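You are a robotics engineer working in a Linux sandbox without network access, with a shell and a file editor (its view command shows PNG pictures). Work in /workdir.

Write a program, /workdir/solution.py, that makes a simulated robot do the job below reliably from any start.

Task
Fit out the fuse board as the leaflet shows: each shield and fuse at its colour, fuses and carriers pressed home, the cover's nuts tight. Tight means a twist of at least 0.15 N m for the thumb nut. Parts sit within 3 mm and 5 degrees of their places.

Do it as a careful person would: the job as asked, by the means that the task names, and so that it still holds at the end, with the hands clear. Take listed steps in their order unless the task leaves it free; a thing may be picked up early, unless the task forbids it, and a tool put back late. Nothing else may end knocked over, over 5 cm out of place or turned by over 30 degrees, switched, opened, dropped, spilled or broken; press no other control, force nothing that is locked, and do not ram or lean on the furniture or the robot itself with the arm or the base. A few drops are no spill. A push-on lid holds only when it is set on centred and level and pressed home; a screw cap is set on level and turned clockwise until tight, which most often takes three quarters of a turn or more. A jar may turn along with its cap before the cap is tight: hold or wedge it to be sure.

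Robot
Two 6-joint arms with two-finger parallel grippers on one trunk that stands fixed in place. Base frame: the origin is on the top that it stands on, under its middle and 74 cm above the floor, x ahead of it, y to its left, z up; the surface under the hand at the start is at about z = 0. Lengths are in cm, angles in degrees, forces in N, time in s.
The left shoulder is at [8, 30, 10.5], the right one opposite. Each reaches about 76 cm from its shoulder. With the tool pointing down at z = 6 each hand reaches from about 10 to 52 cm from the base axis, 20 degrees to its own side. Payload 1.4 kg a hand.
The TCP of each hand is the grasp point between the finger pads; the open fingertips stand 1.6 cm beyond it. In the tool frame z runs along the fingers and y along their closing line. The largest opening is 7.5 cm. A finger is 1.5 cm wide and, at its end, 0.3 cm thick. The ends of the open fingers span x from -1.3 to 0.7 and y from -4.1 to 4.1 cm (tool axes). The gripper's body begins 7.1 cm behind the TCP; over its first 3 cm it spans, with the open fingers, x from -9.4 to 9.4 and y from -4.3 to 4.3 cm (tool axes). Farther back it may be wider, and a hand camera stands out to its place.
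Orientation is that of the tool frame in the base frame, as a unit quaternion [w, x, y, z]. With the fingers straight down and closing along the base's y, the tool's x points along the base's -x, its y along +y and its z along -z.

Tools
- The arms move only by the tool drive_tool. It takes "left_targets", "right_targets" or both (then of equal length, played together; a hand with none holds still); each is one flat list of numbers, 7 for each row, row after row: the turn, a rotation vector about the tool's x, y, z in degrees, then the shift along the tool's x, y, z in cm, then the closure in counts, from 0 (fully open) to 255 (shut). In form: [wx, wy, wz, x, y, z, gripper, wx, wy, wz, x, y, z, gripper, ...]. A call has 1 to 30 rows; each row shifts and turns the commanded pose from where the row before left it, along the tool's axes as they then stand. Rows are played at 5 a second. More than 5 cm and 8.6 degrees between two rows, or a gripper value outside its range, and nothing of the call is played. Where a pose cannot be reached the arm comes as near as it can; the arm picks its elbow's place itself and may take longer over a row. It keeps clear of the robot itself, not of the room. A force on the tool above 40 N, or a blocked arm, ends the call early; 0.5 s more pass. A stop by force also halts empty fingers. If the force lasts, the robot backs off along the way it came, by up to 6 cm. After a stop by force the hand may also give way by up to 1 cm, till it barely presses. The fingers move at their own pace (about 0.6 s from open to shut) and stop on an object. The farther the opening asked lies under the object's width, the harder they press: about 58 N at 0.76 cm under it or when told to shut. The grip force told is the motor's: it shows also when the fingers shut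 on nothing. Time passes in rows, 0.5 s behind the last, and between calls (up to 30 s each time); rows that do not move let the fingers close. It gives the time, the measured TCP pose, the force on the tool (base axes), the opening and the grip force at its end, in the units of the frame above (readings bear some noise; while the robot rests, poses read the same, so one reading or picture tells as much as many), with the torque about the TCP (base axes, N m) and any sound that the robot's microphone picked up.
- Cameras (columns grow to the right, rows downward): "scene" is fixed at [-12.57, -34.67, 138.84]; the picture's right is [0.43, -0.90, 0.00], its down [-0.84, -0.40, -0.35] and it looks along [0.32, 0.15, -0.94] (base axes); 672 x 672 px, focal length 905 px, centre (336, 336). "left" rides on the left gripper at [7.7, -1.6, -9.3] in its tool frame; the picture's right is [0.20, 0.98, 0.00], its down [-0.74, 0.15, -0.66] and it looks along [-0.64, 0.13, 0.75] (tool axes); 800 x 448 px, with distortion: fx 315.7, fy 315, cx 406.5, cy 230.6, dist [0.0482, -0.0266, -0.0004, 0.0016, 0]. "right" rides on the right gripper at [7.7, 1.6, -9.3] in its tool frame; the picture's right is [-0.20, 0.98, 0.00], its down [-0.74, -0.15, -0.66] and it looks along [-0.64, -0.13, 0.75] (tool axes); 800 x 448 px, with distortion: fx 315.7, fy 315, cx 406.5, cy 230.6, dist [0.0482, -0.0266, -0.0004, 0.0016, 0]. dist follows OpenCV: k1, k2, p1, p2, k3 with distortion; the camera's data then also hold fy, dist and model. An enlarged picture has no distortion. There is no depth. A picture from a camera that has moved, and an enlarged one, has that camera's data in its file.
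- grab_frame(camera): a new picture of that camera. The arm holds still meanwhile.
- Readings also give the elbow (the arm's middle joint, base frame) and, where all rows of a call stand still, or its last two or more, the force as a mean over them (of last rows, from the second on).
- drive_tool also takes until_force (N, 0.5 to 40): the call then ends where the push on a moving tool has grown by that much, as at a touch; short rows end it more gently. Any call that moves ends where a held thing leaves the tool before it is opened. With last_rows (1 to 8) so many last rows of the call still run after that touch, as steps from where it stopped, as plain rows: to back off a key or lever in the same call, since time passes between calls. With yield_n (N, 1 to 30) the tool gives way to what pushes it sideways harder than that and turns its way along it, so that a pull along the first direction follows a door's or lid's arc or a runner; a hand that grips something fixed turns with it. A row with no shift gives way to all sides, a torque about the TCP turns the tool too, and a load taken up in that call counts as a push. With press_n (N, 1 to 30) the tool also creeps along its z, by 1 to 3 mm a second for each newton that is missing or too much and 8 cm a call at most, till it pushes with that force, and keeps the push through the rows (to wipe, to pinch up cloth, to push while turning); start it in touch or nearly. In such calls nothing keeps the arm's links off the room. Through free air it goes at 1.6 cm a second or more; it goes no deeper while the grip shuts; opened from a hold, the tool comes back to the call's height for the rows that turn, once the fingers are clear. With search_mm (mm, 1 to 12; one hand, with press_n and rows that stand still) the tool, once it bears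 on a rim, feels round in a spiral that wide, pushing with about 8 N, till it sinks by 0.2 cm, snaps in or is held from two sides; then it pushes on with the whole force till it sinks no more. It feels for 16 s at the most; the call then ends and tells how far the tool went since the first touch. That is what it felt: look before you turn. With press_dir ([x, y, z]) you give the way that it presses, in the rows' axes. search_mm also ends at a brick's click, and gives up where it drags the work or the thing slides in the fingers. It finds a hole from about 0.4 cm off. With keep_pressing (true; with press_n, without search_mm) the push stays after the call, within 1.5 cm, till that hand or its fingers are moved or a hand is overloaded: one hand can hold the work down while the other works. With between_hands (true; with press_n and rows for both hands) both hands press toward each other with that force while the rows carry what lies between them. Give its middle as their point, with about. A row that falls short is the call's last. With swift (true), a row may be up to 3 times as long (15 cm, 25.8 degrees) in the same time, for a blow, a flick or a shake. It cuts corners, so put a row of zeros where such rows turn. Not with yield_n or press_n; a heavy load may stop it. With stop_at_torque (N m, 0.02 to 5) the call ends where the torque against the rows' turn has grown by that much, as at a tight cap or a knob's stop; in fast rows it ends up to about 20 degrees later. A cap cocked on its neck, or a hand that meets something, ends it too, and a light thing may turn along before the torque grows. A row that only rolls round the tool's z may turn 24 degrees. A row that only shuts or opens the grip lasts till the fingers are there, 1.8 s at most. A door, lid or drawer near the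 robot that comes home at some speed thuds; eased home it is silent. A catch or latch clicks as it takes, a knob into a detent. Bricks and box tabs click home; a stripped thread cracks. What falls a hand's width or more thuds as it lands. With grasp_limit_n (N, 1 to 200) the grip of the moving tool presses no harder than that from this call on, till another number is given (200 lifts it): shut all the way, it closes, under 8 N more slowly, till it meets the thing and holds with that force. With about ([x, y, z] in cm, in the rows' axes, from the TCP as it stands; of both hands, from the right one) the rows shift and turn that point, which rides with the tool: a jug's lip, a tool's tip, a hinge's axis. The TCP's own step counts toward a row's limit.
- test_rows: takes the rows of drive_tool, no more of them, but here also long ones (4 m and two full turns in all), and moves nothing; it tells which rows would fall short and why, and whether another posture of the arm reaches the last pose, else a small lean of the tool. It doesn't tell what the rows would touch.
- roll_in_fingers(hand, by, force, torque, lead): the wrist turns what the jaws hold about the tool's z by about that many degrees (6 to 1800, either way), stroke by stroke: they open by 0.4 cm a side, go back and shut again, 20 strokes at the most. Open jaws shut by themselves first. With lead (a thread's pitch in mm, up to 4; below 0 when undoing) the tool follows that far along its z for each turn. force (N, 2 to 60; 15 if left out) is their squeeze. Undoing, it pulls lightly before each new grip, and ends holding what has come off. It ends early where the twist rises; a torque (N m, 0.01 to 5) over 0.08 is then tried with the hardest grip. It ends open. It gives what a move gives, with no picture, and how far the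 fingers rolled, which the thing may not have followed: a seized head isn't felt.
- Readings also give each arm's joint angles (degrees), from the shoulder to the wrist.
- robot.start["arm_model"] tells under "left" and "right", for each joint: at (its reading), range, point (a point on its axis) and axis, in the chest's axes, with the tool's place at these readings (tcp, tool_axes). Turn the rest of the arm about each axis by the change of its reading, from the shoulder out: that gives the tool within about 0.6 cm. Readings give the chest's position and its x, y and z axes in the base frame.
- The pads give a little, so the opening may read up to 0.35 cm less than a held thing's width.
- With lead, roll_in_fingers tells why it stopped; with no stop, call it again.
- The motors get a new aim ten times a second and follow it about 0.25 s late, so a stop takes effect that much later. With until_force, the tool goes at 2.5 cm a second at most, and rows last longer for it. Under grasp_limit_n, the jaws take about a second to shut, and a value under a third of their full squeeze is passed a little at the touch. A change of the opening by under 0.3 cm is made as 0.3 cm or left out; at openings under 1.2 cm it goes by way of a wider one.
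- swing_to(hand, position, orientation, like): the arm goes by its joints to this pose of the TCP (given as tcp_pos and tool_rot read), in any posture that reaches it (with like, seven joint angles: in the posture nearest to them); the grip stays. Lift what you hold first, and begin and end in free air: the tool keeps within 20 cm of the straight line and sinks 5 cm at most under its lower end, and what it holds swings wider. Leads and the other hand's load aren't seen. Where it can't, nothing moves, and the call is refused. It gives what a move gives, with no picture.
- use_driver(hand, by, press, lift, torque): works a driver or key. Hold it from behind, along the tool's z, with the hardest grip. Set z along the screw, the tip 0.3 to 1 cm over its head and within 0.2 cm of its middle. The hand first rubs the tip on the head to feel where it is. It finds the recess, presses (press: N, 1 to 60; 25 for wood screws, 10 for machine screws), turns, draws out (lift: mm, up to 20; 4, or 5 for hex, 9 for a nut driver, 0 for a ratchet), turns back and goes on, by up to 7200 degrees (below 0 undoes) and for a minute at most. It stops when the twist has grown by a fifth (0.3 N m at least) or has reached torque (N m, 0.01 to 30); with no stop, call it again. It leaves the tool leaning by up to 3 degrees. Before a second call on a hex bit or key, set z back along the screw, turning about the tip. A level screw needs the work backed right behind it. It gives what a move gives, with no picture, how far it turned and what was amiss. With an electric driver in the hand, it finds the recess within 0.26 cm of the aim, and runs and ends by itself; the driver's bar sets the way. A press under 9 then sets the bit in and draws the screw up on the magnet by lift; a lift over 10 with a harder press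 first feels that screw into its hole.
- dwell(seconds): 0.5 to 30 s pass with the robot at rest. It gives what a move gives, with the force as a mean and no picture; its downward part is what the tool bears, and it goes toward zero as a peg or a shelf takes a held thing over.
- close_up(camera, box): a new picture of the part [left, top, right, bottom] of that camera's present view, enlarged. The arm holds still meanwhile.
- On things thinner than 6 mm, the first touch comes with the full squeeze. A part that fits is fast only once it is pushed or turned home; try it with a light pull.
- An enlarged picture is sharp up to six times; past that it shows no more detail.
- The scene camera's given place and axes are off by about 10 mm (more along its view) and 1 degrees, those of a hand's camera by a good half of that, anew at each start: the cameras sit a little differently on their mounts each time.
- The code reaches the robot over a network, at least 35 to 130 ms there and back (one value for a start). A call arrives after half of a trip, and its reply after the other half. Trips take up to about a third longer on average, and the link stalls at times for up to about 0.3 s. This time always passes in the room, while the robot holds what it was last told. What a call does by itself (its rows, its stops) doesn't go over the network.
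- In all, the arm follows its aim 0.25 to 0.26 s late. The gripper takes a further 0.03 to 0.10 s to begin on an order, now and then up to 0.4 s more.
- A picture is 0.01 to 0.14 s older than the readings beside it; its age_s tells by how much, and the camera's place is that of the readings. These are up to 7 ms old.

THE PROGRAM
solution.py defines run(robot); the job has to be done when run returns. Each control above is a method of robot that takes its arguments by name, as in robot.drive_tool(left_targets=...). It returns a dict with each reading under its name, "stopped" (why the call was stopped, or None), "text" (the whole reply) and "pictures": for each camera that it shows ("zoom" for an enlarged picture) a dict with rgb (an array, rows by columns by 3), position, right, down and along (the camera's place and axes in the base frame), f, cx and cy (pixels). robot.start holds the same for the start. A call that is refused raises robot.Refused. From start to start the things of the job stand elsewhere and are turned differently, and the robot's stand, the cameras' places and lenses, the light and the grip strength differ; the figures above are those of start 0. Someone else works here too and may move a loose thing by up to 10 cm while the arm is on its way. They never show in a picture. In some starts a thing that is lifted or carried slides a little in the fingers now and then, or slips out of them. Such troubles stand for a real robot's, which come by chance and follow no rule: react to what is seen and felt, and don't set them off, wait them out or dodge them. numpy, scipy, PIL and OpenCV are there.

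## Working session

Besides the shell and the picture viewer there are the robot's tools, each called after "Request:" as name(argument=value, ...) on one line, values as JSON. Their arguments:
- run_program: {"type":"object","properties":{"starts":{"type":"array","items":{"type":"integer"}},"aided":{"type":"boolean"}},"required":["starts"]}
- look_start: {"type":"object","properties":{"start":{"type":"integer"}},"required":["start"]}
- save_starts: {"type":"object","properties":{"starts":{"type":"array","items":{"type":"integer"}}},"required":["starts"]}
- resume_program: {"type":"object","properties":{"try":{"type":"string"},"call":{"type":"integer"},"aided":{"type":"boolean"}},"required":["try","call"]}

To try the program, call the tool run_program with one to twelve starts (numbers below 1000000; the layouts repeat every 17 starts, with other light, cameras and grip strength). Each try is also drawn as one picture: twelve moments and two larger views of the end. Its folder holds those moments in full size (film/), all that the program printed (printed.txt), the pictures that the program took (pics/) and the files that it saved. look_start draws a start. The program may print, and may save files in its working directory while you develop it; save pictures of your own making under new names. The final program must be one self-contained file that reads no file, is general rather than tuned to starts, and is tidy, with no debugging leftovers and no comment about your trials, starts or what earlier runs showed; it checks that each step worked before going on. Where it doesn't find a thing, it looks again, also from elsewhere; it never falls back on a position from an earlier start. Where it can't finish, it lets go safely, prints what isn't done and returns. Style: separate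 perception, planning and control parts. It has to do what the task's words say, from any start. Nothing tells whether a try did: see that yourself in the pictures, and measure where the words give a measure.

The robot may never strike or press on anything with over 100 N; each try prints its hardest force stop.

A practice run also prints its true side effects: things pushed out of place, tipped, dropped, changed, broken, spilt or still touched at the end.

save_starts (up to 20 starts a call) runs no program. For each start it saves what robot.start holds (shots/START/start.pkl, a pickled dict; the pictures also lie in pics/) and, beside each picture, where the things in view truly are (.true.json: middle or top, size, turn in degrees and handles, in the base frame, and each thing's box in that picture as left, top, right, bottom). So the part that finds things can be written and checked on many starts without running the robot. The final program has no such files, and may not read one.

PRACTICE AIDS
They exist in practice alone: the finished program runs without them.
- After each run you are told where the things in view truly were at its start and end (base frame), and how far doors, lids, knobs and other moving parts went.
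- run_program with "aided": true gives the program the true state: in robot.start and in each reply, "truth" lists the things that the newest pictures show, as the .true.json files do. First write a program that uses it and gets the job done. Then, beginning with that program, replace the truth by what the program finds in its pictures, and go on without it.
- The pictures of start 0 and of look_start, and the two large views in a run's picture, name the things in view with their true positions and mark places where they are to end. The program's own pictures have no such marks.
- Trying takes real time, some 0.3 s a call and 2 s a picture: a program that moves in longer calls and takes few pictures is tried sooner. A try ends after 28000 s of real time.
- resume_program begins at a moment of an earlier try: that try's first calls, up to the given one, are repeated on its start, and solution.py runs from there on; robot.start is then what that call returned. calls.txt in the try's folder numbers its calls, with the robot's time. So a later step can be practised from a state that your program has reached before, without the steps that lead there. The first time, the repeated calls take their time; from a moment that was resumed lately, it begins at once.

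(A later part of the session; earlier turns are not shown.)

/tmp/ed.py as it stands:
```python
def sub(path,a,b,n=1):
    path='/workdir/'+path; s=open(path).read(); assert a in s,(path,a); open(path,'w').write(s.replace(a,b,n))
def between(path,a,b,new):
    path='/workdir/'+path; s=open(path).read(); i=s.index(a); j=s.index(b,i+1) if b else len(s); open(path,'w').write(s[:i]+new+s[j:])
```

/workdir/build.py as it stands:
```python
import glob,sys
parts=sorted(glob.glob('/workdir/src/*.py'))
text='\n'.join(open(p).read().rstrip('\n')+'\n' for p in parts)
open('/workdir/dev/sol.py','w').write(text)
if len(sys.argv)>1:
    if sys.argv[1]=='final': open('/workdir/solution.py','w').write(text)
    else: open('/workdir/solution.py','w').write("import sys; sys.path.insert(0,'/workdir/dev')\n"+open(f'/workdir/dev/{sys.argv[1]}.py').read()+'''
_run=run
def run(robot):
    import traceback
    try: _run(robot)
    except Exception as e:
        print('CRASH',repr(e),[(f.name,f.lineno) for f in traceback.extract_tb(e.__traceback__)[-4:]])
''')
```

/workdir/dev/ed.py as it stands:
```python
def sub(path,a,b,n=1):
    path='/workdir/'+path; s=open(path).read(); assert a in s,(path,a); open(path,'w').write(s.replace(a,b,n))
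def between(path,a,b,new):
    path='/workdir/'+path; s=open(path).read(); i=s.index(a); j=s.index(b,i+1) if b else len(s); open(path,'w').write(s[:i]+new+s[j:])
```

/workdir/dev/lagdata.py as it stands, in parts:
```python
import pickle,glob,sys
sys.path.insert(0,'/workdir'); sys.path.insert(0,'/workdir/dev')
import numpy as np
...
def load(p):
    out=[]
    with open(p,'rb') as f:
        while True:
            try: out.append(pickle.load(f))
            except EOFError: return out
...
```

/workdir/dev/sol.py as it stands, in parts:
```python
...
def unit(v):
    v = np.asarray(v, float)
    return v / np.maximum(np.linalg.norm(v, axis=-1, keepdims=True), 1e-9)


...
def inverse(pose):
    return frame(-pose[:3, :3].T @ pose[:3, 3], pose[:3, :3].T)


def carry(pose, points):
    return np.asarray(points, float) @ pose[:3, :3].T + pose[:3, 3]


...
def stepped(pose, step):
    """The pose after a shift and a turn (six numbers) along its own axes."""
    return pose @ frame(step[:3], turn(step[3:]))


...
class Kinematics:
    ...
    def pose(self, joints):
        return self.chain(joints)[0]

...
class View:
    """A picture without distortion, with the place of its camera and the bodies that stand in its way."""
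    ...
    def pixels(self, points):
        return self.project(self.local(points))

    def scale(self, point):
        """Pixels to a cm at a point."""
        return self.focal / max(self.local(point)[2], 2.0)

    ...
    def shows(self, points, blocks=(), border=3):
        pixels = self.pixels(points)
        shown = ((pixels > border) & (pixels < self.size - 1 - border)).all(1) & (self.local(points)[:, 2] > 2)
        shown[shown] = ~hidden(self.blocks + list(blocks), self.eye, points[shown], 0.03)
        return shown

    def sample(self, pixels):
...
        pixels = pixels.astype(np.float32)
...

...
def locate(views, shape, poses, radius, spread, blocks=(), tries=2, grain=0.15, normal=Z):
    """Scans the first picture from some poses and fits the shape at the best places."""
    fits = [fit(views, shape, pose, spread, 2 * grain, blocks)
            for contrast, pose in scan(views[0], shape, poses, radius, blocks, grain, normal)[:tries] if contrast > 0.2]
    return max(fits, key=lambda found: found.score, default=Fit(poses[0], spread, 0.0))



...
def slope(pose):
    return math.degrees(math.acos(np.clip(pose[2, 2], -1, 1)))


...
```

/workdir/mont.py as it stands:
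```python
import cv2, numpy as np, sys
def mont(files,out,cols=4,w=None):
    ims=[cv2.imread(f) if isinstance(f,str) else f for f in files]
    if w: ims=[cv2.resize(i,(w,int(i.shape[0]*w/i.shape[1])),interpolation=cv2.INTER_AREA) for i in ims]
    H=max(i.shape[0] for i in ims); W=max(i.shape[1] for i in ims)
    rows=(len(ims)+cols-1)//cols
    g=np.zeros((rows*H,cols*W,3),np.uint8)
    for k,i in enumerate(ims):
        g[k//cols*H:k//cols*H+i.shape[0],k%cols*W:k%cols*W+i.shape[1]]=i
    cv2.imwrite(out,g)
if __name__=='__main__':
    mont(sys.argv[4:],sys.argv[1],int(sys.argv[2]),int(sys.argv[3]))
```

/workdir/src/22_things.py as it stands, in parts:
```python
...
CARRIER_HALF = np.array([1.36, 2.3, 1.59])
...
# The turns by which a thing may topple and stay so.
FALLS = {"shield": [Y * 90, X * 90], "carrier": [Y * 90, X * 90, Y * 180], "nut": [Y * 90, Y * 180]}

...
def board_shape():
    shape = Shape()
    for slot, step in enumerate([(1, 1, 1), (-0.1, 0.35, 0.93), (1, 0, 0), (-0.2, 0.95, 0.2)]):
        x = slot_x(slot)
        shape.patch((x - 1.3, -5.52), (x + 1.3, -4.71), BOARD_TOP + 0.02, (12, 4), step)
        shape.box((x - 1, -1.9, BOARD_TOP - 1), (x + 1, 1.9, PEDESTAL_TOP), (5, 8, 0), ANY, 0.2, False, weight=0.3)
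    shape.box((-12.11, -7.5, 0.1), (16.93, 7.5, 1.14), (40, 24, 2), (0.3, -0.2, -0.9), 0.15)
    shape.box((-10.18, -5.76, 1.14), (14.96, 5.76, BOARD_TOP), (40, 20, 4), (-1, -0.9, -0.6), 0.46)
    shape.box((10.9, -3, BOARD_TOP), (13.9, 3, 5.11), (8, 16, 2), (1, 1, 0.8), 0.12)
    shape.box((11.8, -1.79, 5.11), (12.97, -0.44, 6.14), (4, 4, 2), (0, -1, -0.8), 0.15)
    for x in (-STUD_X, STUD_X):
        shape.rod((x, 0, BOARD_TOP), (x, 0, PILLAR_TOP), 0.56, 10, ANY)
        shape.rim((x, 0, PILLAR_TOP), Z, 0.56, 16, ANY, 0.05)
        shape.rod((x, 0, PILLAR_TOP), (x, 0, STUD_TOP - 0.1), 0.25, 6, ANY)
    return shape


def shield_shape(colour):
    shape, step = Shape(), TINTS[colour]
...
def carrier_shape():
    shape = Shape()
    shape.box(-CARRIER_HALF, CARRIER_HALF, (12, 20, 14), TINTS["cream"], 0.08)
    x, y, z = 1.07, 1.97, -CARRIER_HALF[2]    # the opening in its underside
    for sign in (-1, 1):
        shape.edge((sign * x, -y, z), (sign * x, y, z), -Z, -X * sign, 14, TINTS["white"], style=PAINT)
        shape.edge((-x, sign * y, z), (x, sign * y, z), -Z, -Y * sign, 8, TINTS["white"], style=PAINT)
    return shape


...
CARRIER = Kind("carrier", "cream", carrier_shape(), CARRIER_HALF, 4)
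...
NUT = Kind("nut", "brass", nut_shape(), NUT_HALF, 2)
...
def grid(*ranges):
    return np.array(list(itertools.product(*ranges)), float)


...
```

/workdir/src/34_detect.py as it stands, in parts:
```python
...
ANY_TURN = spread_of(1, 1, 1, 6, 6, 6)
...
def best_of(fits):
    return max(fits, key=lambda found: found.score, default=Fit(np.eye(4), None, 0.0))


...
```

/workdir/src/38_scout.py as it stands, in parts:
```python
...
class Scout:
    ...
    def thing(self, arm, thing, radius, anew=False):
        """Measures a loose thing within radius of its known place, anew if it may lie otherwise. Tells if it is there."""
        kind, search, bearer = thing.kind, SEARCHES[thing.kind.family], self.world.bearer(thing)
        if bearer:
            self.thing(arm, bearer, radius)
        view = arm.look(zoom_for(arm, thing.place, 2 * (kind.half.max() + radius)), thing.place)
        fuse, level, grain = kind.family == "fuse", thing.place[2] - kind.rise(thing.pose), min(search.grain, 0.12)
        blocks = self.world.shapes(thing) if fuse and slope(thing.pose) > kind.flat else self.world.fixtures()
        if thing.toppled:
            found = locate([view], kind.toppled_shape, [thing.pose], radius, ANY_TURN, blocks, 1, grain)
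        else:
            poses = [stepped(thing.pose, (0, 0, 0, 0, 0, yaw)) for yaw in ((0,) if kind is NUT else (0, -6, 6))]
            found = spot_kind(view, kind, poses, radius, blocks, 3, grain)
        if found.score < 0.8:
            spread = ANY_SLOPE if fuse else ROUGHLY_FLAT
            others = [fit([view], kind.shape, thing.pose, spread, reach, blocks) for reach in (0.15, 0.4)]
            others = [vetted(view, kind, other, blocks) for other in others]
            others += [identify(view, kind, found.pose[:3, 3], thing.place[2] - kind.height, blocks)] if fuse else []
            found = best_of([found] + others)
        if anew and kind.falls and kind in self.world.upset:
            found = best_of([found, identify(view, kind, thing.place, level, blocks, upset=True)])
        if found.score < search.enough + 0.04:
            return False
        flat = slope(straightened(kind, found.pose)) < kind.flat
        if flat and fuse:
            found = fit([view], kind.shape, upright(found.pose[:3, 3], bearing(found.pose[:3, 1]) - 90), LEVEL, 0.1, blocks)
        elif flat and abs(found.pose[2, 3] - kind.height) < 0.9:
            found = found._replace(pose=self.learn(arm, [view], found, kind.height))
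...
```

```bash
cd /workdir && cat src/34_detect.py src/36_world.py
```

```text
CELL = 0.2
PLAN_HEIGHT = 0.9    # above what the things lie on
TABLE = ((0.0, 68.0), (-88.0, 88.0))
TABLE_REACH = 63    # how far the table goes on to either side of the board
ALIKE = {"white": ["cream"], "brass": ["cream", "wood"]}


def ramp(value, low, high):
    return np.clip((value - low) / (high - low), 0, 1)


def stitch(whole, tiles):
    """One sharp view from a whole picture and from enlargements of its parts, given row by row."""
    count, size = len(tiles), whole["rgb"].shape[0]
    part, rows = size // count, []
    for j, row in enumerate(tiles):
        rows.append([])
        for i, tile in enumerate(row):
            small = cv2.resize(tile["rgb"], (part, part), interpolation=cv2.INTER_AREA) + 1.0
            ratio = (whole["rgb"][j * part:(j + 1) * part, i * part:(i + 1) * part] + 1.0) / small
            rows[-1].append(cv2.transform(tile["rgb"], np.diag(np.median(ratio, axis=(0, 1)))))
    first = tiles[0][0]
    rgb = np.vstack([np.hstack(row) for row in rows])
    return View(rgb, first["f"], (first["cx"], first["cy"]), camera_pose(first))


class Plan:
    """A view laid flat onto a level plane, with how much each cell of it shows of each colour."""

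    def __init__(self, view, height, around=None, radius=None, board=None):
        self.view, self.height = view, height
        limits = np.array(TABLE)
        if around is not None:
            limits = np.clip(np.array(around)[:2, None] + (-radius, radius), limits[:, :1] - 8, limits[:, 1:])
        self.xs, self.ys = (np.arange(low, high + CELL, CELL) for low, high in limits)
        points = np.stack(np.broadcast_arrays(self.xs[:, None], self.ys[None, :], height), axis=-1)
        local = view.local(points)
        pixels = view.project(local)
        self.shown = (local[..., 2] > 2) & ((pixels > 0) & (pixels < view.size - 1)).all(-1)
        if board is not None:
            self.shown &= np.abs(self.ys - board[1, 3]) < TABLE_REACH
        log = view.sample(pixels)
        light, red, blue = log.mean(-1), log[..., 0] - log[..., 1], log[..., 2] - log[..., 1]
        grey = self.shown & (np.abs(red) < 0.22) & (np.abs(blue) < 0.25)
        if grey.sum() > 100:
            grey &= light > np.percentile(light[grey], 75) - 0.5
            red, blue = red - np.median(red[grey]), blue - np.median(blue[grey])
            grey &= np.hypot(red, blue) < 0.08
        lighter = light - self.surroundings(light, grey)
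        self.colours = {
            "white": ramp(lighter, 0.05, 0.2) * ramp(np.hypot(red, blue), 0.2, 0.12),
            "blue": ramp(blue - red, 0.35, 0.6),
            "red": ramp(red, 0.55, 0.8),
            "green": ramp(-red, 0.2, 0.4) * ramp(-blue, 0.0, 0.15),
            "cream": ramp(-blue, 0.07, 0.14) * ramp(-blue, 0.55, 0.45) * ramp(np.abs(red), 0.2, 0.13),
            "brass": ramp(-blue, 0.25, 0.55) * ramp(red, 0.55, 0.45) * ramp(red, -0.15, -0.05),
            "wood": ramp(-blue, 0.2, 0.35) * ramp(red, 0.1, 0.18) * ramp(red, 0.5, 0.4),
            "brown": ramp(red, 0.08, 0.2) * ramp(-lighter, 0.25, 0.5),
            "dark": ramp(-lighter, 0.2, 0.5) * ramp(red, 0.02, 0.1)}

    @staticmethod
    def surroundings(light, grey):
        """How light the bare table is round each cell."""
        weight = grey.astype(np.float32)
        mean = (light * weight).sum() / (weight.sum() + 1e-3)
        return (blur(light * weight, 3.0) + 0.02 * mean) / (blur(weight, 3.0) + 0.02)

    def should_show(self, thing, blocks):
        """Whether a thing's place and all round it show clearly."""
        corners = thing.place + grid((-1, 1), (-1, 1), [0]) * (thing.kind.half.max() + 1.5)
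        within = (corners[:, :2] > (self.xs[0], self.ys[0])).all() and (corners[:, :2] < (self.xs[-1], self.ys[-1])).all()
        sharp = abs(thing.place[2] - self.height) < 2 and self.view.scale(thing.place) > 11
        return within and sharp and self.view.shows(corners, blocks, 12).all()

    def spots(self, colour, size, least, most):
        """Places where a patch of the colour, about size cm across, stands out; the clearest first."""
        share = (self.colours[colour] * self.shown).astype(np.float32)
        response = blur(share, 0.35 * size) - blur(share, 0.9 * size)
        window = np.ones((2 * round(0.3 * size / CELL) + 1,) * 2, np.uint8)
        rows, columns = np.nonzero((response == cv2.dilate(response, window)) & (response > least))
        order = np.argsort(-response[rows, columns])[:most]
        return np.c_[self.xs[rows[order]], self.ys[columns[order]], np.full(len(order), self.height)]


def blur(image, size):
    """A plan blurred over size cm."""
    shrink = max(1, int(size / CELL / 3))
    small = cv2.resize(image, None, fx=1 / shrink, fy=1 / shrink, interpolation=cv2.INTER_AREA)
    small = cv2.GaussianBlur(small, (0, 0), size / CELL / shrink)
    return cv2.resize(small, image.shape[::-1], interpolation=cv2.INTER_CUBIC)


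# How to seek each family: size of its patch of colour, least response, yaws to try, radius and grain of the scan,
# and the score that is enough.
Search = namedtuple("Search", "size least yaws radius grain enough")
SEARCHES = {
    "board": Search(16, 0.08, range(-135, -44, 5), 6.0, 0.35, 0.33),
    "rest": Search(8, 0.08, range(0, 180, 8), 4.0, 0.3, 0.55),
    "cover": Search(12, 0.025, range(0, 180, 5), 5.0, 0.25, 0.55),
    "carrier": Search(4, 0.1, range(0, 180, 12), 1.5, 0.18, 0.65),
    "shield": Search(4.5, 0.05, range(0, 180, 12), 1.5, 0.15, 0.62),
    "nut": Search(2.2, 0.1, [0], 0.8, 0.12, 0.4),
    "fuse": Search(1.6, 0.04, range(0, 180, 15), 0.5, 0.1, 0.58)}
ROUGHLY_FLAT = spread_of(1, 1, 1, 3, 3, 10)
ANY_SLOPE = spread_of(1, 1, 1.2, 15, 1, 15)
ANY_TURN = spread_of(1, 1, 1, 6, 6, 6)


def lying_poses(kind, spot):
    return [upright(spot, yaw) for yaw in SEARCHES[kind.family].yaws]


def leaning_poses(spot):
    return [frame(spot, turn(Z * yaw) @ turn(X * tilt)) for tilt, step in ((28, 24), (55, 30), (88, 360)) for yaw in range(0, 360, step)]


def vetted(view, kind, found, blocks):
    """A fuse's fit with its score cut unless it shows an even body between two metal caps."""
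    if kind.family != "fuse":
        return found
    radius, length = kind.half[:2]
    front = unit(carry(inverse(found.pose), view.eye) * (1, 0, 1)) * radius
    arc = np.array([turn(Y * angle) @ front for angle in (-45, -22, 0, 22, 45)])

    def colours(points):
        return view.sample(view.pixels(carry(found.pose, points))[None])[0]

    light = colours(front + np.outer(np.linspace(-1, 1, 9), Y * (length - 0.62))).mean(1)
    likely = kind.colour != "white" or np.median(np.abs(light - np.median(light))) < 0.1
    for way in (-Y, Y):
        cap, body = arc + way * (length - 0.25), arc + way * (length - 0.75)
        shown = view.shows(carry(found.pose, cap), blocks)
        if shown.any() and np.linalg.norm(colours(cap) - colours(body), axis=1)[shown].mean() < 0.17:
            likely = False
    return found if likely else found._replace(score=0.55 * found.score)


def best_of(fits):
    return max(fits, key=lambda found: found.score, default=Fit(np.eye(4), None, 0.0))


def spot_kind(view, kind, poses, radius, blocks, tries, grain):
    """The best fit of a kind of thing within radius of some poses, whichever way the light makes it look."""
    spread = ANY_SLOPE if kind.family == "fuse" else ROUGHLY_FLAT
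    found = best_of(locate([view], shape, poses, radius, spread, blocks, tries, grain) for shape in kind.looks)
    return vetted(view, kind, found, blocks)


def spot_toppled(view, kind, spot, level, blocks):
    """The best fit of a kind of thing that has toppled near a spot. An underside that shows makes it the surer."""
    search, fits = SEARCHES[kind.family], []
    for fall, half in itertools.product(kind.falls, (0, 180)):
        place = view.ground(view.pixels(spot), level + kind.rise(turn(fall)))
        poses = [frame(place, turn(Z * yaw) @ turn(fall)) for yaw in range(half, half + 180, 12)]
        found = locate([view], kind.toppled_shape, poses, search.radius, ANY_TURN, blocks, 3, search.grain)
        underside = kind.family != "shield" and unit(view.eye - place) @ found.pose[:3, 2] < -0.2
        fits.append(found._replace(score=found.score * (1.1 if underside else 0.95)))
    return best_of(fits)


def identify(view, kind, spot, level, blocks, upset=False):
    """The best fit of a kind of thing that lies near a spot, at about a level, and that may have been upset."""
    search, fuse = SEARCHES[kind.family], kind.family == "fuse"
    spot = spot * (1, 1, 0) if kind is BOARD else view.ground(view.pixels(spot), level + kind.height)
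    found = spot_kind(view, kind, lying_poses(kind, spot), search.radius, blocks, 2, search.grain)
    if fuse and found.score < 0.75 and (kind.colour != "white" or view.scale(spot) > 18):
        poses = leaning_poses(spot + unit(view.eye - spot) * 0.6)
        found = best_of([found, spot_kind(view, kind, poses, search.radius, blocks, 3, search.grain)])
    return best_of([found, spot_toppled(view, kind, spot, level, blocks)]) if upset else found


def detect(plan, kind, blocks, taken=(), expected=(), upset=False):
    """Fits of a kind of thing wherever its colour shows in a plan or it is expected, the best first.

    Blocks are bodies that hide it; taken are bodies whose colour is already accounted for.
    """
    search, view, fits = SEARCHES[kind.family], plan.view, []
    spots = plan.spots(kind.colour, search.size, search.least, 200)
    for spot in [*spots[view.shows(spots, list(blocks) + list(taken))][:kind.count + 7], *expected]:
        if all(norm(spot[:2] - found.pose[:2, 3]) > kind.half[:2].min() for found in fits):
            found = identify(view, kind, spot, plan.height - PLAN_HEIGHT, blocks, upset)
            found = found._replace(score=found.score * ramp(view.share(kind.shape, found.pose, blocks), 0.1, 0.4))
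            if found.score > search.enough:
                fits.append(found)
    fits.sort(key=lambda found: -found.score)
    return [found for k, found in enumerate(fits)
            if all(norm(found.pose[:2, 3] - other.pose[:2, 3]) > kind.half[:2].min() for other in fits[:k])]


def find_board(views, guess, doubt, blocks):
    """The board's fit in views from a hand, where the guess is about doubt cm off."""
    spread = spread_of(0.8, 0.8, 0.8, 2.5, 2.5, 2.5) * doubt ** 2
    found = fit(views, BOARD.shape, guess, spread, 0.3, blocks)
    if found.score < 0.55 or doubt > 1:
        poses = [stepped(guess, (0, 0, z * doubt, 0, 0, yaw * doubt)) for z in (-1, -0.5, 0, 0.5, 1) for yaw in (-1.5, 0, 1.5)]
        found = max(found, locate(views, BOARD.shape, poses, 2 * doubt, spread, blocks, 5, 0.25), key=lambda each: each.score)
    nudges = [sign * np.array(nudge) for sign in (-1, 1) for nudge in
              ((0.7, 0, 0, 0, 0, 0), (1.5, 0, 0, 0, 0, 0), (0, 0.6, 0, 0, 0, 0), (0, 0, 1.2, 0, 0, 0), (0, 0, 0, 0, 3, 0), (0, 0, 0, 0, 0, 3))]
    return climb(views, BOARD.shape, found, nudges, spread, blocks, 0.82)


def sight_board(views):
    return best_of(found for view in views for found in detect(Plan(view, 3.5), BOARD, []))


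def sight_leaflet(views, board):
    """The leaflet stands somewhere behind the board and faces the robot."""
    poses = [upright((58, board[1, 3] + aside, 0), yaw) for yaw in range(-120, -59, 4) for aside in (-20, 0, 20)]
    spread, blocks = spread_of(2, 2, 0.3, 1, 1, 4), BOARD.shape.bodies(board)
    return best_of(locate([view], LEAFLET.shape, poses, 13, spread, blocks, 4, 0.6) for view in views)


def straightened(kind, pose):
    """A pose with the turn that the thing's symmetry leaves free chosen so that its z points up."""
    place, rotation = pose[:3, 3], pose[:3, :3]
    if kind.family == "fuse":
        across = unit(np.cross(rotation[:, 1], Z))
        return frame(place, np.column_stack([across, rotation[:, 1], np.cross(across, rotation[:, 1])]))
    if kind.family == "shield" and rotation[2, 2] < 0:
        return stepped(pose, (0, 0, 0, 0, 180, 0))
    if kind is NUT and abs(rotation[2, 2]) < 0.6:    # on its edge
        across = unit(np.cross(rotation[:, 2], Z))
        return frame(place, np.column_stack([np.cross(across, rotation[:, 2]), across, rotation[:, 2]]))
    return pose


def slope(pose):
    return math.degrees(math.acos(np.clip(pose[2, 2], -1, 1)))


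def toppled(kind, pose):
    return bool(kind.falls) and slope(pose) > 55


def settled(kind, pose):
    """The pose on the table that a tilted thing comes to rest in."""
    if not toppled(kind, pose):
        return upright((*pose[:2, 3], kind.height), bearing(pose[:3, 0]))
    plumb = pose[:3, np.abs(pose[2, :3]).argmax()]
    rotation = Rotation.align_vectors(Z * np.sign(plumb[2]), plumb)[0].as_matrix() @ pose[:3, :3]
    return frame((*pose[:2, 3], kind.rise(rotation)), rotation)


class Thing:
    """A loose thing. Its score tells how well its place is borne out; at 0 it has to be found again."""

    def __init__(self, kind, found):
        self.kind, self.home, self.held = kind, None, False
        self.pose, self.score = straightened(kind, found.pose), found.score

    def take(self, found):
        """Takes a new pose; of those that look the same, the one that is turned least from the last."""
        pose = straightened(self.kind, found.pose)
        yaw = bearing(self.pose[:3, 0] @ pose[:3, :3])
        yaw = yaw if self.kind is NUT else 180 * round(yaw / 180)
        self.pose, self.score = straightened(self.kind, stepped(pose, (0, 0, 0, 0, 0, yaw))), found.score

    @property
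    def place(self):
        return self.pose[:3, 3]

    @property
    def on_table(self):
        return slope(self.pose) < self.kind.flat and self.place[2] < self.kind.height + 0.3

    @property
    def toppled(self):
        return toppled(self.kind, self.pose)

    @property
    def ready(self):
        """Whether it lies so that it can be taken straight to its seat."""
        return self.on_table if self.kind.family == "fuse" else not self.toppled

    @property
    def tilt(self):
        return turn(Z * -bearing(self.pose[:3, 0])) @ self.pose[:3, :3]

    def bodies(self):
        return [solid.at(self.pose) for solid in self.kind.solids]

    def moved_to(self, pose):
        return Thing(self.kind, Fit(pose, None, 1.0))


class World:
    """What is known about the board, the leaflet and the loose things."""

    def __init__(self, calibration):
        self.calibration, self.leaflet, self.things = calibration, None, []
        self.filled, self.misses = {}, []
        self.upset = set()    # kinds with which something has gone wrong, so that they may have toppled

    @property
    def board(self):
        return self.calibration.board

    def loose(self, kind=None):
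        return [thing for thing in self.things if thing.home is None and not thing.held and kind in (None, thing.kind)]

    def fitted(self):
        return [thing for thing in self.things if thing.home is not None]

    def fit_in(self, thing, seat, home):
        thing.home, thing.score, self.filled[seat.name] = home, 1.0, thing

    def miss(self, thing):
        """Notes that a close look didn't show a thing where it was taken to be."""
        thing.score = 0
        self.misses.append((thing.kind, thing.place.copy()))

    def false_alarm(self, kind, found):
        return sum(other is kind and norm(place - found.pose[:3, 3]) < 3 for other, place in self.misses) > 1

    def missing(self, kind):
        return kind.count - sum(thing.kind is kind and thing.score > 0 for thing in self.things)

    def fitted_bodies(self, board=None):
        board = self.board if board is None else board
        return [solid.at(board @ thing.home) for thing in self.fitted() for solid in thing.kind.solids]

    def fixtures(self):
        """The bodies that stay where they are."""
        bodies = BOARD.shape.bodies(self.board) + self.fitted_bodies()
        return bodies + (LEAFLET.shape.bodies(self.leaflet) if self.leaflet is not None else [])

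    def known(self, kind=None):
        return [thing for thing in self.loose(kind) if thing.score > 0]

    def burden(self, thing):
        """A fuse that lies on top of a thing, or None."""
        for other in self.known():
            if other.kind.family == "fuse" and thing.kind.family != "fuse" and other.place[2] > thing.place[2]:
                if (np.abs(carry(inverse(thing.pose), other.place)[:2]) < thing.kind.half[:2] + 0.2).all():
                    return other
        return None

    def bearer(self, thing):
        """The loose thing that a fuse lies on or leans on, or None."""
        others = [other for other in self.known() if other.kind.family != "fuse" and thing.kind.family == "fuse"]
        return next((other for other in others if not thing.on_table
                     and clearance(thing.place[None], other.bodies()) < thing.kind.height + 1), None)

    def shapes(self, but=None):
        """The bodies of the fixtures and of the larger loose things."""
        return self.fixtures() + [body for thing in self.known() if thing is not but and thing.kind.family != "fuse"
                                  for body in thing.kind.shape.bodies(thing.pose)]

    def grounded(self, kind, found, view, doubt):
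        """A fit that is moved along its line of sight to where something bears it, if its height may be that far off."""
        pose = straightened(kind, found.pose)
        if slope(pose) < kind.flat or toppled(kind, pose):
            pose = frame(pose[:3, 3], settled(kind, pose)[:3, :3])
        height, pixel = kind.rise(pose), view.pixels(pose[:3, 3])
        options = [frame(view.ground(pixel, height), pose[:3, :3])]
        if kind.family == "fuse" and slope(pose) < kind.flat:
            bodies, axis = self.shapes(), np.outer(np.linspace(-1, 1, 9), Y * kind.half[1])
            for body in bodies:
                on_top = frame(view.ground(pixel, body.corners[:, 2].max() + height), pose[:3, :3])
                options += [on_top] * bool(clearance(carry(on_top, axis - Z * height), [body]) < 0.3)
            cradled = frame(view.ground(pixel, CRADLE_FLOOR + height), pose[:3, :3])
            if any(norm((place - cradled[:3, 3])[:2]) < 0.5 for rest in self.known(REST) for place in carry(rest.pose, CRADLES)):
                options = [cradled]
            options = [each for each in options if clearance(carry(each, axis), bodies) > 0] or options
        nearest = min(options, key=lambda each: abs(each[2, 3] - pose[2, 3] - 0.25 * kind.depth_doubt))
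        return found._replace(pose=nearest if abs(nearest[2, 3] - pose[2, 3]) < doubt else pose)

    def observe(self, view, around=None, radius=None, level=0):
        """Finds the loose things at about a level in a view, or within radius of a place, and updates their poses."""
        plan, blocks, taken = Plan(view, level + PLAN_HEIGHT, around, radius, self.board), self.fixtures(), {}
        for kind in LOOSE[bool(level):]:
            if self.loose(kind) or self.missing(kind):
                same = taken.setdefault(kind.colour, [])
                alike = [body for colour in ALIKE.get(kind.colour, ()) for body in taken.get(colour, [])]
                expected = [thing.place for thing in self.known(kind) if plan.should_show(thing, blocks)]
                fits = detect(plan, kind, blocks, same + alike, expected, kind in self.upset)
                fits = [found for found in fits if not self.false_alarm(kind, found)]
                self.merge(kind, [self.grounded(kind, found, view, 0.4 + 0.035 * view.eye[2]) for found in fits], plan, blocks)
                same += [Solid.box(-kind.half - 0.2, kind.half + 0.2).at(found.pose) for found in fits]

    def merge(self, kind, fits, plan, blocks):
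        known = self.loose(kind)
        while known and fits:
            thing, index = min(itertools.product(known, range(len(fits))),
                               key=lambda pair: norm(pair[0].place - fits[pair[1]].pose[:3, 3]))
            if norm(thing.place - fits[index].pose[:3, 3]) > 4.5:
                break
            found = fits.pop(index)
            if found.score > thing.score - 0.15:
                thing.take(found)
            known.remove(thing)
        for thing in known:
            if plan.should_show(thing, blocks):
                thing.score = min(thing.score, 0.2)
        for found in fits:
            weakest = min(known, key=lambda thing: thing.score, default=None)
            if sum(thing.kind is kind for thing in self.things) < kind.count:
                self.things.append(Thing(kind, found))
            elif weakest is not None and (weakest.score < found.score - 0.1 or kind.count == 1 and found.score > 0.85):
                weakest.take(found)
                known.remove(weakest)
```

```bash
cd /workdir && cat src/30_vision.py; cat dev/topple_t.py
```

```text
# ======================================================================================
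# Perception
# ======================================================================================

Fit = namedtuple("Fit", "pose spread score")
Edges = namedtuple("Edges", "view points normals targets weights found")


def spread_of(*deviations):
    return np.diag(np.square(np.array(deviations, float)))


def camera_pose(picture):
    return frame(picture["position"], squared_up(np.column_stack([picture[k] for k in ("right", "down", "along")])))


class View:
    """A picture without distortion, with the place of its camera and the bodies that stand in its way."""

    def __init__(self, rgb, focal, centre, pose, blocks=()):
        self.log = np.add(rgb, 8, dtype=np.float32)
        np.log(cv2.GaussianBlur(self.log, (0, 0), 0.8, dst=self.log), out=self.log)
        self.size = np.array(rgb.shape[1::-1])
        self.focal, self.centre = focal, np.array(centre) - 0.5
        self.pose, self.blocks = pose, list(blocks)

    @property
    def eye(self):
        return self.pose[:3, 3]

    def local(self, points):
        return (np.asarray(points, float) - self.eye) @ self.pose[:3, :3]

    def project(self, local):
        return local[..., :2] * (self.focal / np.maximum(local[..., 2:], 1e-3)) + self.centre.astype(local.dtype)

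    def pixels(self, points):
        return self.project(self.local(points))

    def scale(self, point):
        """Pixels to a cm at a point."""
        return self.focal / max(self.local(point)[2], 2.0)

    def ground(self, pixel, height):
        """The point at a height that shows at a pixel; far away where the pixel looks above it."""
        ray = self.pose[:3, :3] @ np.r_[(pixel - self.centre) / self.focal, 1]
        return self.eye + ray * (height - self.eye[2]) / min(ray[2], -0.02)

    def shows(self, points, blocks=(), border=3):
        pixels = self.pixels(points)
        shown = ((pixels > border) & (pixels < self.size - 1 - border)).all(1) & (self.local(points)[:, 2] > 2)
        shown[shown] = ~hidden(self.blocks + list(blocks), self.eye, points[shown], 0.03)
        return shown

    def sample(self, pixels):
        """The logarithm of the colour at some pixels."""
        pixels = pixels.astype(np.float32)
        return cv2.remap(self.log, pixels[..., 0], pixels[..., 1], cv2.INTER_LINEAR, borderMode=cv2.BORDER_REPLICATE)

    def contour(self, shape, pose, blocks=()):
        """The samples of a shape that show in this picture, in the shape's frame."""
        outline = shape.outline(carry(inverse(pose), self.eye))
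        shown = self.shows(carry(pose, outline.points), blocks)
        return Outline(*(column[shown] for column in outline))

    def share(self, shape, pose, blocks):
        """How much of a shape's contour shows."""
        whole = shape.outline(carry(inverse(pose), self.eye))
        return len(self.contour(shape, pose, blocks).index) / max(len(whole.index), 1)

    def rates(self, pose, points, normals):
        """Pixels that points of a thing move along normals with each shift and turn of the thing."""
        local = self.local(carry(pose, points))
        depth = local[:, 2:]
        rate = np.hstack([normals / depth, -dot(normals, local[:, :2])[:, None] / depth ** 2]) * self.focal
        rate = rate @ self.pose[:3, :3].T @ pose[:3, :3]
        return np.hstack([rate, np.radians(np.cross(points, rate))])


def find_edges(view, shape, pose, reach, blocks):
    """Looks across a shape's contour, reach pixels each way, for the edges of the picture."""
    index, points, outward = view.contour(shape, pose, blocks)
    if len(index) == 0:
        return None
    pixels = view.pixels(carry(pose, points))
    tangents = unit(view.pixels(carry(pose, points + 0.01 * shape.along[index])) - pixels)
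    normals = tangents[:, ::-1] * (1, -1)
    normals *= np.where(dot(normals, view.pixels(carry(pose, points + 0.01 * outward)) - pixels) < 0, -1, 1)[:, None]
    offsets = np.arange(-reach - 1, reach + 2)
    lines = pixels[:, None] + normals[:, None] * offsets[:, None]
    colours = sum(np.exp(view.sample(lines + tangents[:, None] * side)) for side in (-1.5, 0, 1.5)) / 3
    change, step, offsets = (colours[:, :-2] - colours[:, 2:]) / 2, shape.step[index], offsets[1:-1]
    strength = np.where(step.any(1)[:, None], dot(change, step[:, None]), np.linalg.norm(change, axis=2))
    shaded = (step.min(1) > 0.55)[:, None]    # in shade, white may be darker than what lies behind it
    strength = np.maximum(strength, -0.7 * strength * shaded)
    strength = np.maximum(strength, dot(change, (step - step.mean(1, keepdims=True))[:, None]))
    middle = strength[:, 1:-1]
    peaks = np.where((middle > strength[:, :-2]) & (middle >= strength[:, 2:]), middle, 0)
    best = np.argmax(np.sqrt(np.maximum(peaks, 0)) * np.exp(-0.5 * (offsets[1:-1] / reach) ** 2), axis=1)
    rows = np.arange(len(index))
    before, peak, after = (strength[rows, best + k] for k in range(3))
    shift = offsets[best + 1] + np.clip(0.5 * (before - after) / np.minimum(before - 2 * peak + after, -1e-6), -1, 1)
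    found = peaks[rows, best] > 2.5
    return Edges(view, points, normals, pixels + normals * shift[:, None], shape.weight[index],
                 found * np.clip(peak / 8, 0, 1))


def misses(edges, pose):
    return dot(edges.targets - edges.view.pixels(carry(pose, edges.points)), edges.normals)


def fit(views, shape, guess, spread, reach, blocks=(), start=None):
    """Lays a shape onto the edges in some pictures.

    The guess may be off as the covariance spread says; edges are sought within reach cm of it. The
    score is the share of the contour that an edge bears out.
    """
    pose, prior = guess if start is None else start, np.linalg.inv(spread)
    scales = [view.scale(pose[:3, 3]) for view in views]
    reaches = [reach]
    while reaches[-1] * max(scales) > 4:
        reaches.append(reaches[-1] * 0.6)
    for reach in reaches + reaches[-1:]:
        spans = [max(3, round(reach * scale)) for scale in scales]
        seen = [(find_edges(view, shape, pose, span, blocks), span) for view, span in zip(views, spans)]
        seen = [(edges, span) for edges, span in seen if edges]
        if not seen:
            return Fit(guess, spread, 0.0)
        for lap in range(4):
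            matrix, pull = prior.copy(), -prior @ step_between(guess, pose)
            for edges, span in seen:
                miss, rates = misses(edges, pose), edges.view.rates(pose, edges.points, edges.normals)
                slack = max(0.8, span * 0.5 * 0.6 ** lap)
                weights = edges.weights * edges.found / (1 + (miss / slack) ** 2) ** 2 / slack ** 2
                matrix += rates.T @ (rates * weights[:, None])
                pull += rates.T @ (weights * miss)
            pose = stepped(pose, np.linalg.solve(matrix, pull))
    agreed = total = 0
    for edges, _ in seen:
        close = np.abs(misses(edges, pose)) < max(1.0, 0.03 * edges.view.scale(pose[:3, 3]))
        agreed += edges.weights @ (close & (edges.found > 0))
        total += edges.weights.sum()
    step = step_between(guess, pose)
    likely = step @ prior @ step < 60
    return Fit(pose, np.linalg.inv(matrix), likely * agreed / (total + 3))


def scan(view, shape, poses, radius, blocks=(), grain=0.15, normal=Z):
    """Slides a shape from each pose over the plane with the given normal, within radius cm.

    Gives (contrast, pose) for the place where the colours inside and outside its contour differ most
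    in the expected way, the best first.
    """
    results = []
    for pose in poses:
        index, points, outward = view.contour(shape, pose, blocks)
        known = shape.step[index].any(1)
        if known.sum() < 8:
            continue
        index, points, outward = index[known], carry(pose, points[known]), outward[known] @ pose[:3, :3].T
        place = pose[:3, 3]
        gap = max(grain, 1.5 / view.scale(place))
        span = np.arange(-math.ceil(radius / gap / 1.2), math.ceil(radius / gap / 1.2) + 1) * gap * 1.2
        shifts = grid(span, span) @ circle(normal, 4)[:2]
        slides = (shifts @ view.pose[:3, :3]).astype(np.float32)[:, None]
        inner, outer = (view.sample(view.project(view.local(points + outward * side).astype(np.float32) + slides))
                        for side in (-gap, gap))
        weights = shape.weight[index]
        contrast = np.tanh(dot(inner - outer, shape.step[index]) / 0.25) @ weights / (weights.sum() + 6)
        best = np.argmax(contrast)
        results.append((contrast[best], shifted(pose, shifts[best])))
    return sorted(results, key=lambda result: -result[0])


def locate(views, shape, poses, radius, spread, blocks=(), tries=2, grain=0.15, normal=Z):
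    """Scans the first picture from some poses and fits the shape at the best places."""
    fits = [fit(views, shape, pose, spread, 2 * grain, blocks)
            for contrast, pose in scan(views[0], shape, poses, radius, blocks, grain, normal)[:tries] if contrast > 0.2]
    return max(fits, key=lambda found: found.score, default=Fit(poses[0], spread, 0.0))



def climb(views, shape, found, nudges, spread, blocks, good):
    """Fits anew from beside a fit, for as long as that does better and the score isn't good."""
    while found.score < good:
        fits = [fit(views, shape, stepped(found.pose, nudge), spread, 0.5, blocks) for nudge in nudges]
        best = max(fits, key=lambda each: each.score)
        if best.score < found.score + 0.02:
            break
        found = best
    return found
from lagdata import *
import cv2,time
KINDS={k.name:k for k in LOOSE}
rng=np.random.default_rng(0); res={}
for p in sorted(glob.glob('/workdir/runs/%s/fits.pkl'%sys.argv[1])):
    for name,call,side,kname,views,b,blocks,tool,op in load(p):
        if name=='thing' and kname and KINDS[kname].falls and call>=int(sys.argv[2]) and rng.random()<float(sys.argv[3]):
            v=views[0]; view=View(cv2.imdecode(v[0],-1),*v[1:]); k=KINDS[kname]; t=time.time()
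            f=spot_toppled(view,k,b.pose[:3,3],0,blocks); u=identify(view,k,b.pose[:3,3],0,blocks)
            res.setdefault(k.family,[]).append((round(f.score-max(u.score,b.score),2),round(max(u.score,b.score),2),round(slope(f.pose)),p.split('/')[3],call,round(time.time()-t,1)))
for k,v in res.items(): print(k,len(v),[tuple(float(x) if isinstance(x,np.floating) else x for x in r) for r in sorted(v)[::-1][:int(sys.argv[4])]])
```

```bash
cd /workdir && python3 - <<'E'
import sys; sys.path.insert(0,'/workdir/dev')
from ed import *
between('src/22_things.py','    x, y, z = 1.07, 1.97, -CARRIER_HALF[2]','    return shape\n\n\ndef cover_shape','')
sub('src/22_things.py','"carrier": [Y * 90, X * 90, Y * 180]','"carrier": [Y * 90, X * 90]')
sub('src/34_detect.py','''def vetted(view, kind, found, blocks):
    """A fuse's fit with its score cut unless it shows an even body between two metal caps."""
    if kind.family != "fuse":
        return found
''','''def hollowness(view, pose, blocks):
    """How much the brightness steps at the rim of a carrier's top or underside, whichever shows; None if neither does."""
    eye = carry(inverse(pose), view.eye)
    rim = np.vstack([grid((-1.2, 1.2), np.linspace(-1.5, 1.5, 7), [0]), grid(np.linspace(-0.6, 0.6, 4), (-2.12, 2.12), [0])])
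    level = Z * np.sign(eye[2]) * CARRIER_HALF[2]
    outer, inner = carry(pose, rim + level), carry(pose, np.clip(rim, (-0.7, -1.6, 0), (0.7, 1.6, 0)) + level)
    shown = view.shows(outer, blocks) & view.shows(inner, blocks)
    if shown.sum() < 12 or abs(unit(eye - level)[2]) * view.scale(pose[:3, 3]) < 8:
        return None
    steps = view.sample(view.pixels(outer)[None]) - view.sample(view.pixels(inner)[None])
    return np.median(np.abs(steps[0, shown].mean(1)))


def vetted(view, kind, found, blocks):
    """A fit that is checked for what its outline doesn't tell."""
    if kind is CARRIER:
        step = hollowness(view, found.pose, blocks)
        if step is not None and (step > 0.12) == (carry(inverse(found.pose), view.eye)[2] > 0):
            return found._replace(pose=stepped(found.pose, (0, 0, 0, 0, 180, 0)))
    return found if kind.family != "fuse" or fuse_like(view, kind, found, blocks) else found._replace(score=0.55 * found.score)


def fuse_like(view, kind, found, blocks):
    """Whether a fuse's fit shows an even body between two metal caps."""
''')
sub('src/34_detect.py','    return found if likely else found._replace(score=0.55 * found.score)\n','    return likely\n')
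sub('src/34_detect.py','''        underside = kind.family != "shield" and unit(view.eye - place) @ found.pose[:3, 2] < -0.2
        fits.append(found._replace(score=found.score * (1.1 if underside else 0.95)))
    return best_of(fits)''','''        hub = kind is NUT and unit(view.eye - place) @ found.pose[:3, 2] < -0.2
        fits.append(found._replace(score=found.score * (1.1 if hub else 0.95)))
    return vetted(view, kind, best_of(fits), blocks)''')
sub('src/34_detect.py','An underside that shows makes it the surer.',"A nut's hub that shows makes it the surer.")
sub('src/38_scout.py','''            found = locate([view], kind.toppled_shape, [thing.pose], radius, ANY_TURN, blocks, 1, grain)
''','''            found = locate([view], kind.toppled_shape, [thing.pose], radius, ANY_TURN, blocks, 1, grain)
            found = vetted(view, kind, found, blocks)
''')
sub('src/38_scout.py','if anew and kind.falls and kind in self.world.upset:','if anew and kind.falls and (kind in self.world.upset or kind is CARRIER and found.score < 0.8):')
E
sed -n '/^def carrier_shape/,/^def cover_shape/p' src/22_things.py; python3 build.py; python3 lint.py; cat dev/lagdata.py
cat > dev/hollow_t.py <<'E'
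from lagdata import *
import cv2
rng=np.random.default_rng(0); res=[]
for p in sorted(glob.glob('/workdir/runs/%s/fits.pkl'%sys.argv[1])):
    for name,call,side,kname,views,b,blocks,tool,op in load(p):
        if name=='thing' and kname=='carrier' and b.score>0.6:
            v=views[0]; view=View(cv2.imdecode(v[0],-1),*v[1:])
            h=hollowness(view,b.pose,blocks)
            res.append((-1 if h is None else round(float(h),3),round(slope(b.pose)),p.split('/')[3],call))
res.sort(); print(len(res), res[:3], res[-int(sys.argv[2]):])
E
cd dev && python3 hollow_t.py '063*' 20; python3 hollow_t.py '0[56][0-2]*' 14
```

```text
def carrier_shape():
    shape = Shape()
    shape.box(-CARRIER_HALF, CARRIER_HALF, (12, 20, 14), TINTS["cream"], 0.08)
    return shape


def cover_shape():
import pickle,glob,sys
sys.path.insert(0,'/workdir'); sys.path.insert(0,'/workdir/dev')
import numpy as np
from sol import *
np.set_printoptions(precision=2,suppress=True,linewidth=200)
def load(p):
    out=[]
    with open(p,'rb') as f:
        while True:
            try: out.append(pickle.load(f))
            except EOFError: return out
start=pickle.load(open(sorted(glob.glob('/workdir/shots/*/start.pkl'))[0],'rb'))
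KIN={s:Kinematics(start,s) for s in('left','right')}
12 [(-1, 91, '063_start69', 1724), (-1, 91, '063_start69', 1726), (0.013, 1, '063_start69', 1152)] [(-1, 91, '063_start69', 1724), (-1, 91, '063_start69', 1726), (0.013, 1, '063_start69', 1152), (0.045, 1, '063_start69', 1155), (0.352, 90, '063_start69', 1635), (0.581, 90, '063_start69', 1640), (0.669, 90, '063_start69', 1643), (0.713, 179, '063_start69', 1684), (0.719, 179, '063_start69', 1670), (0.861, 178, '063_start69', 1693), (1.079, 1, '063_start69', 1677), (1.094, 1, '063_start69', 1691)]
49 [(0.002, 2, '062_start118', 760), (0.003, 0, '062_start118', 820), (0.004, 0, '062_start116', 917)] [(0.047, 1, '062_start115', 957), (0.047, 2, '062_start119', 859), (0.05, 1, '062_start118', 763), (0.051, 1, '062_start101', 706), (0.059, 1, '062_start116', 987), (0.066, 1, '062_start116', 1027), (0.07, 1, '062_start115', 793), (0.071, 1, '062_start115', 733), (0.077, 2, '062_start119', 737), (0.086, 1, '062_start118', 668), (0.089, 1, '062_start115', 848), (0.109, 1, '062_start116', 820), (0.115, 1, '062_start101', 915), (0.13, 1, '062_start115', 850)]
```

```bash
cd /workdir && sed -i 's/(step > 0.12) == /(step > 0.24) == /' src/34_detect.py && python3 build.py && cd dev && ls ../runs/*/fits.pkl | wc -l && python3 hollow_t.py '0[45]*' 8; cd ..; python3 mont.py v/a.png 3 660 $(ls runs/062_start115/dbg/* | grep -E "/(0850|0848)_.*thing") $(ls runs/062_start101/dbg/* | grep -E "/(0915)_.*thing")
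```

```text
70
211 [(0.002, 0, '058_start89', 813), (0.003, 1, '058_start89', 750), (0.004, 0, '044_start82', 776)] [(0.077, 2, '058_start87', 918), (0.079, 0, '059_start110', 878), (0.079, 2, '042_start51', 954), (0.086, 0, '046_start83', 814), (0.098, 2, '044_start82', 732), (0.099, 1, '059_start98', 890), (0.119, 1, '059_start100', 1019), (0.14, 1, '059_start98', 888)]
```

View /workdir/v/a.png

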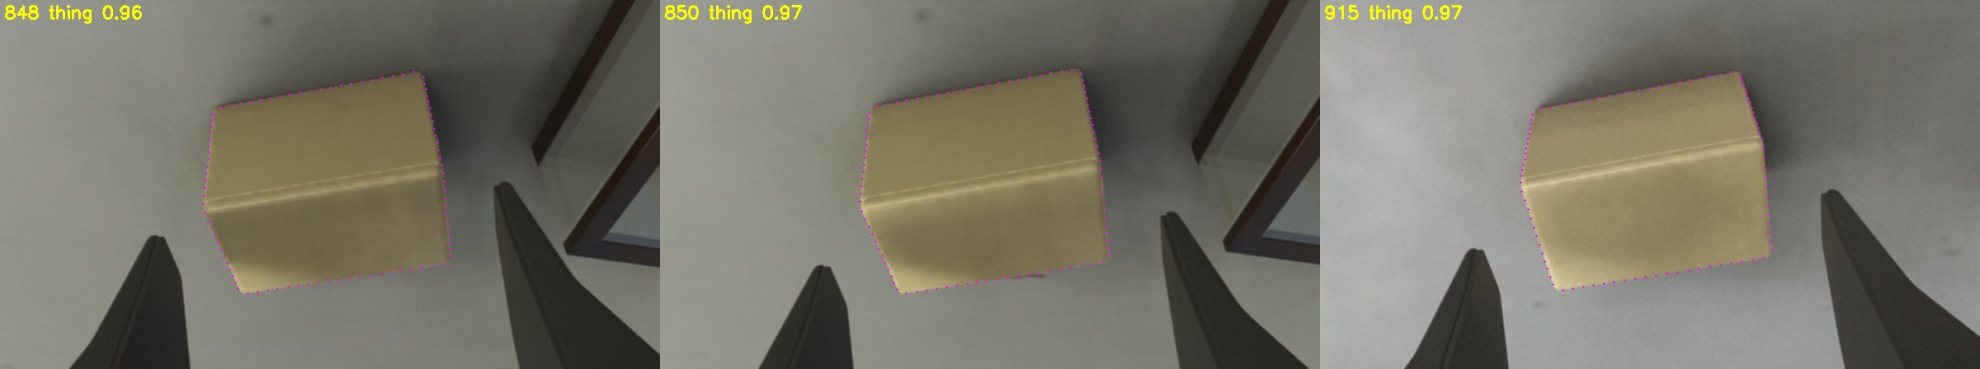

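Request:
resume_program(try="046_start69", call=1135, aided=true)

```text
start 69: the program ran to its end; ended at 1371 s after 101 calls; force stops 0; side effects: none; picture: runs/064_start69/film.png
truly, at the start (base frame, cm): white fuse shield middle [42.6, 10.2, 0.5], turned -86.0 degrees; blue fuse shield middle [34.9, -2.0, 0.5], turned 43.0 degrees; red fuse shield middle [50.5, 12.5, 0.5], turned -61.0 degrees; green fuse shield middle [33.3, 6.9, 0.5], turned -78.0 degrees; fuse cover middle [46.2, -58.4, 2.6], turned 81.0 degrees; white cartridge fuse middle [41.5, 3.0, 0.3], turned -107.0 degrees; blue cartridge fuse middle [13.8, -1.8, 0.5], turned 152.0 degrees; red cartridge fuse middle [34.3, 15.0, 0.6], turned -24.0 degrees; green cartridge fuse middle [17.9, 7.2, 0.8], turned 84.0 degrees; fuse carrier middle [19.4, -34.0, 1.6], turned -138.0 degrees; fuse carrier middle [22.1, -51.1, 1.6], turned 168.0 degrees; fuse carrier middle [29.5, -49.5, 1.6], turned -128.0 degrees; fuse carrier middle [14.8, -59.7, 1.6], turned -39.0 degrees; thumb nut middle [42.1, 26.5, 0.7], turned 63.0 degrees; thumb nut middle [10.6, 14.1, 0.7], turned 119.0 degrees; fuse board leaflet middle [62.6, -23.6, 13.3], turned -80.0 degrees
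truly, at the end (base frame, cm): white fuse shield middle [32.5, -14.8, 4.7], turned -90.0 degrees; blue fuse shield middle [32.4, -18.3, 4.7], turned 90.0 degrees; red fuse shield middle [32.5, -21.7, 4.7], turned 90.0 degrees; green fuse shield middle [32.4, -25.0, 4.7], turned -90.0 degrees; fuse cover middle [46.3, -58.4, 2.6], turned 81.0 degrees; green cartridge fuse middle [32.5, -25.1, 7.0], turned -90.0 degrees; fuse carrier middle [32.5, -18.3, 6.8], turned 90.0 degrees; fuse carrier middle [32.5, -21.7, 6.8], turned 90.0 degrees; fuse carrier middle [37.8, -47.4, 1.4], turned 173.0 degrees; fuse carrier middle [32.5, -14.9, 6.8], turned 90.0 degrees; thumb nut middle [42.1, 26.5, 0.7], turned 63.0 degrees; thumb nut middle [10.6, 14.1, 0.7], turned 119.0 degrees; large burner cap middle [21.5, 93.0, 0.6], turned -90.0 degrees
['[1152] !! Trying again: no hand can take the carrier', '[1174] !! Trying again: no hand can take the carrier', '[1196] !! Trying again: no hand can take the carrier', '[1215] !! Trying again: no hand can take the carrier', '[1227] !! Trying again: no hand can take the carrier', '[1234] !! Trying again: no hand can take the carrier', "[1234] !! Stopped the green carrier couldn't be fitted"]
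```

```bash
cd /workdir && cut -c1-170 runs/064_start69/log.txt | grep -v "lower\|observe\|board r" | head -70
```

```text
[1135] == green carrier
[1147]    choose carrier [ 36.48 -47.9    1.59] right cost 0.3 open 6.2 skew 0 lean 0 direct
[1152]    thing r 0.96 [ 36.89 -48.33   1.28] slope 90.2 yaw -94.2 carrier -> [ 36.86 -48.31   1.36] 90 -98 0.91
[1152] !! Trying again: no hand can take the carrier
[1167]    choose carrier [ 36.48 -47.9    1.59] right cost 0.3 open 6.2 skew 0 lean 0 direct
[1174]    thing r 0.97 [ 36.94 -48.22   1.28] slope 90.0 yaw 75.4 carrier -> [ 36.91 -48.2    1.36] 90 144 0.97
[1174] !! Trying again: no hand can take the carrier
[1189]    choose carrier [ 36.57 -47.91   1.36] right cost 3.1 open 6.2 skew 0 lean 40 relay
[1196]    thing r 0.96 [ 36.98 -48.29   1.47] slope 89.9 yaw 87.5 carrier -> [ 37.12 -48.36   1.36] 90 -93 0.96
[1196] !! Trying again: no hand can take the carrier
[1210]    choose carrier [ 37.33 -48.07   1.36] right cost 3.1 open 6.2 skew 0 lean 40 relay
[1215]    thing r 0.96 [ 36.98 -48.3    1.43] slope 89.9 yaw 80.3 carrier -> [ 37.06 -48.34   1.36] 90 176 0.96
[1215] !! Trying again: no hand can take the carrier
[1222]    choose carrier [ 36.97 -48.47   1.36] right cost 3.1 open 6.2 skew 0 lean 40 relay
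[1227]    thing r 0.97 [ 36.91 -48.29   1.45] slope 90.8 yaw 30.8 carrier -> [ 37.02 -48.34   1.36] 90 179 0.97
[1227] !! Trying again: no hand can take the carrier
[1234] !! Trying again: no hand can take the carrier
[1234] !! Stopped the green carrier couldn't be fitted
```

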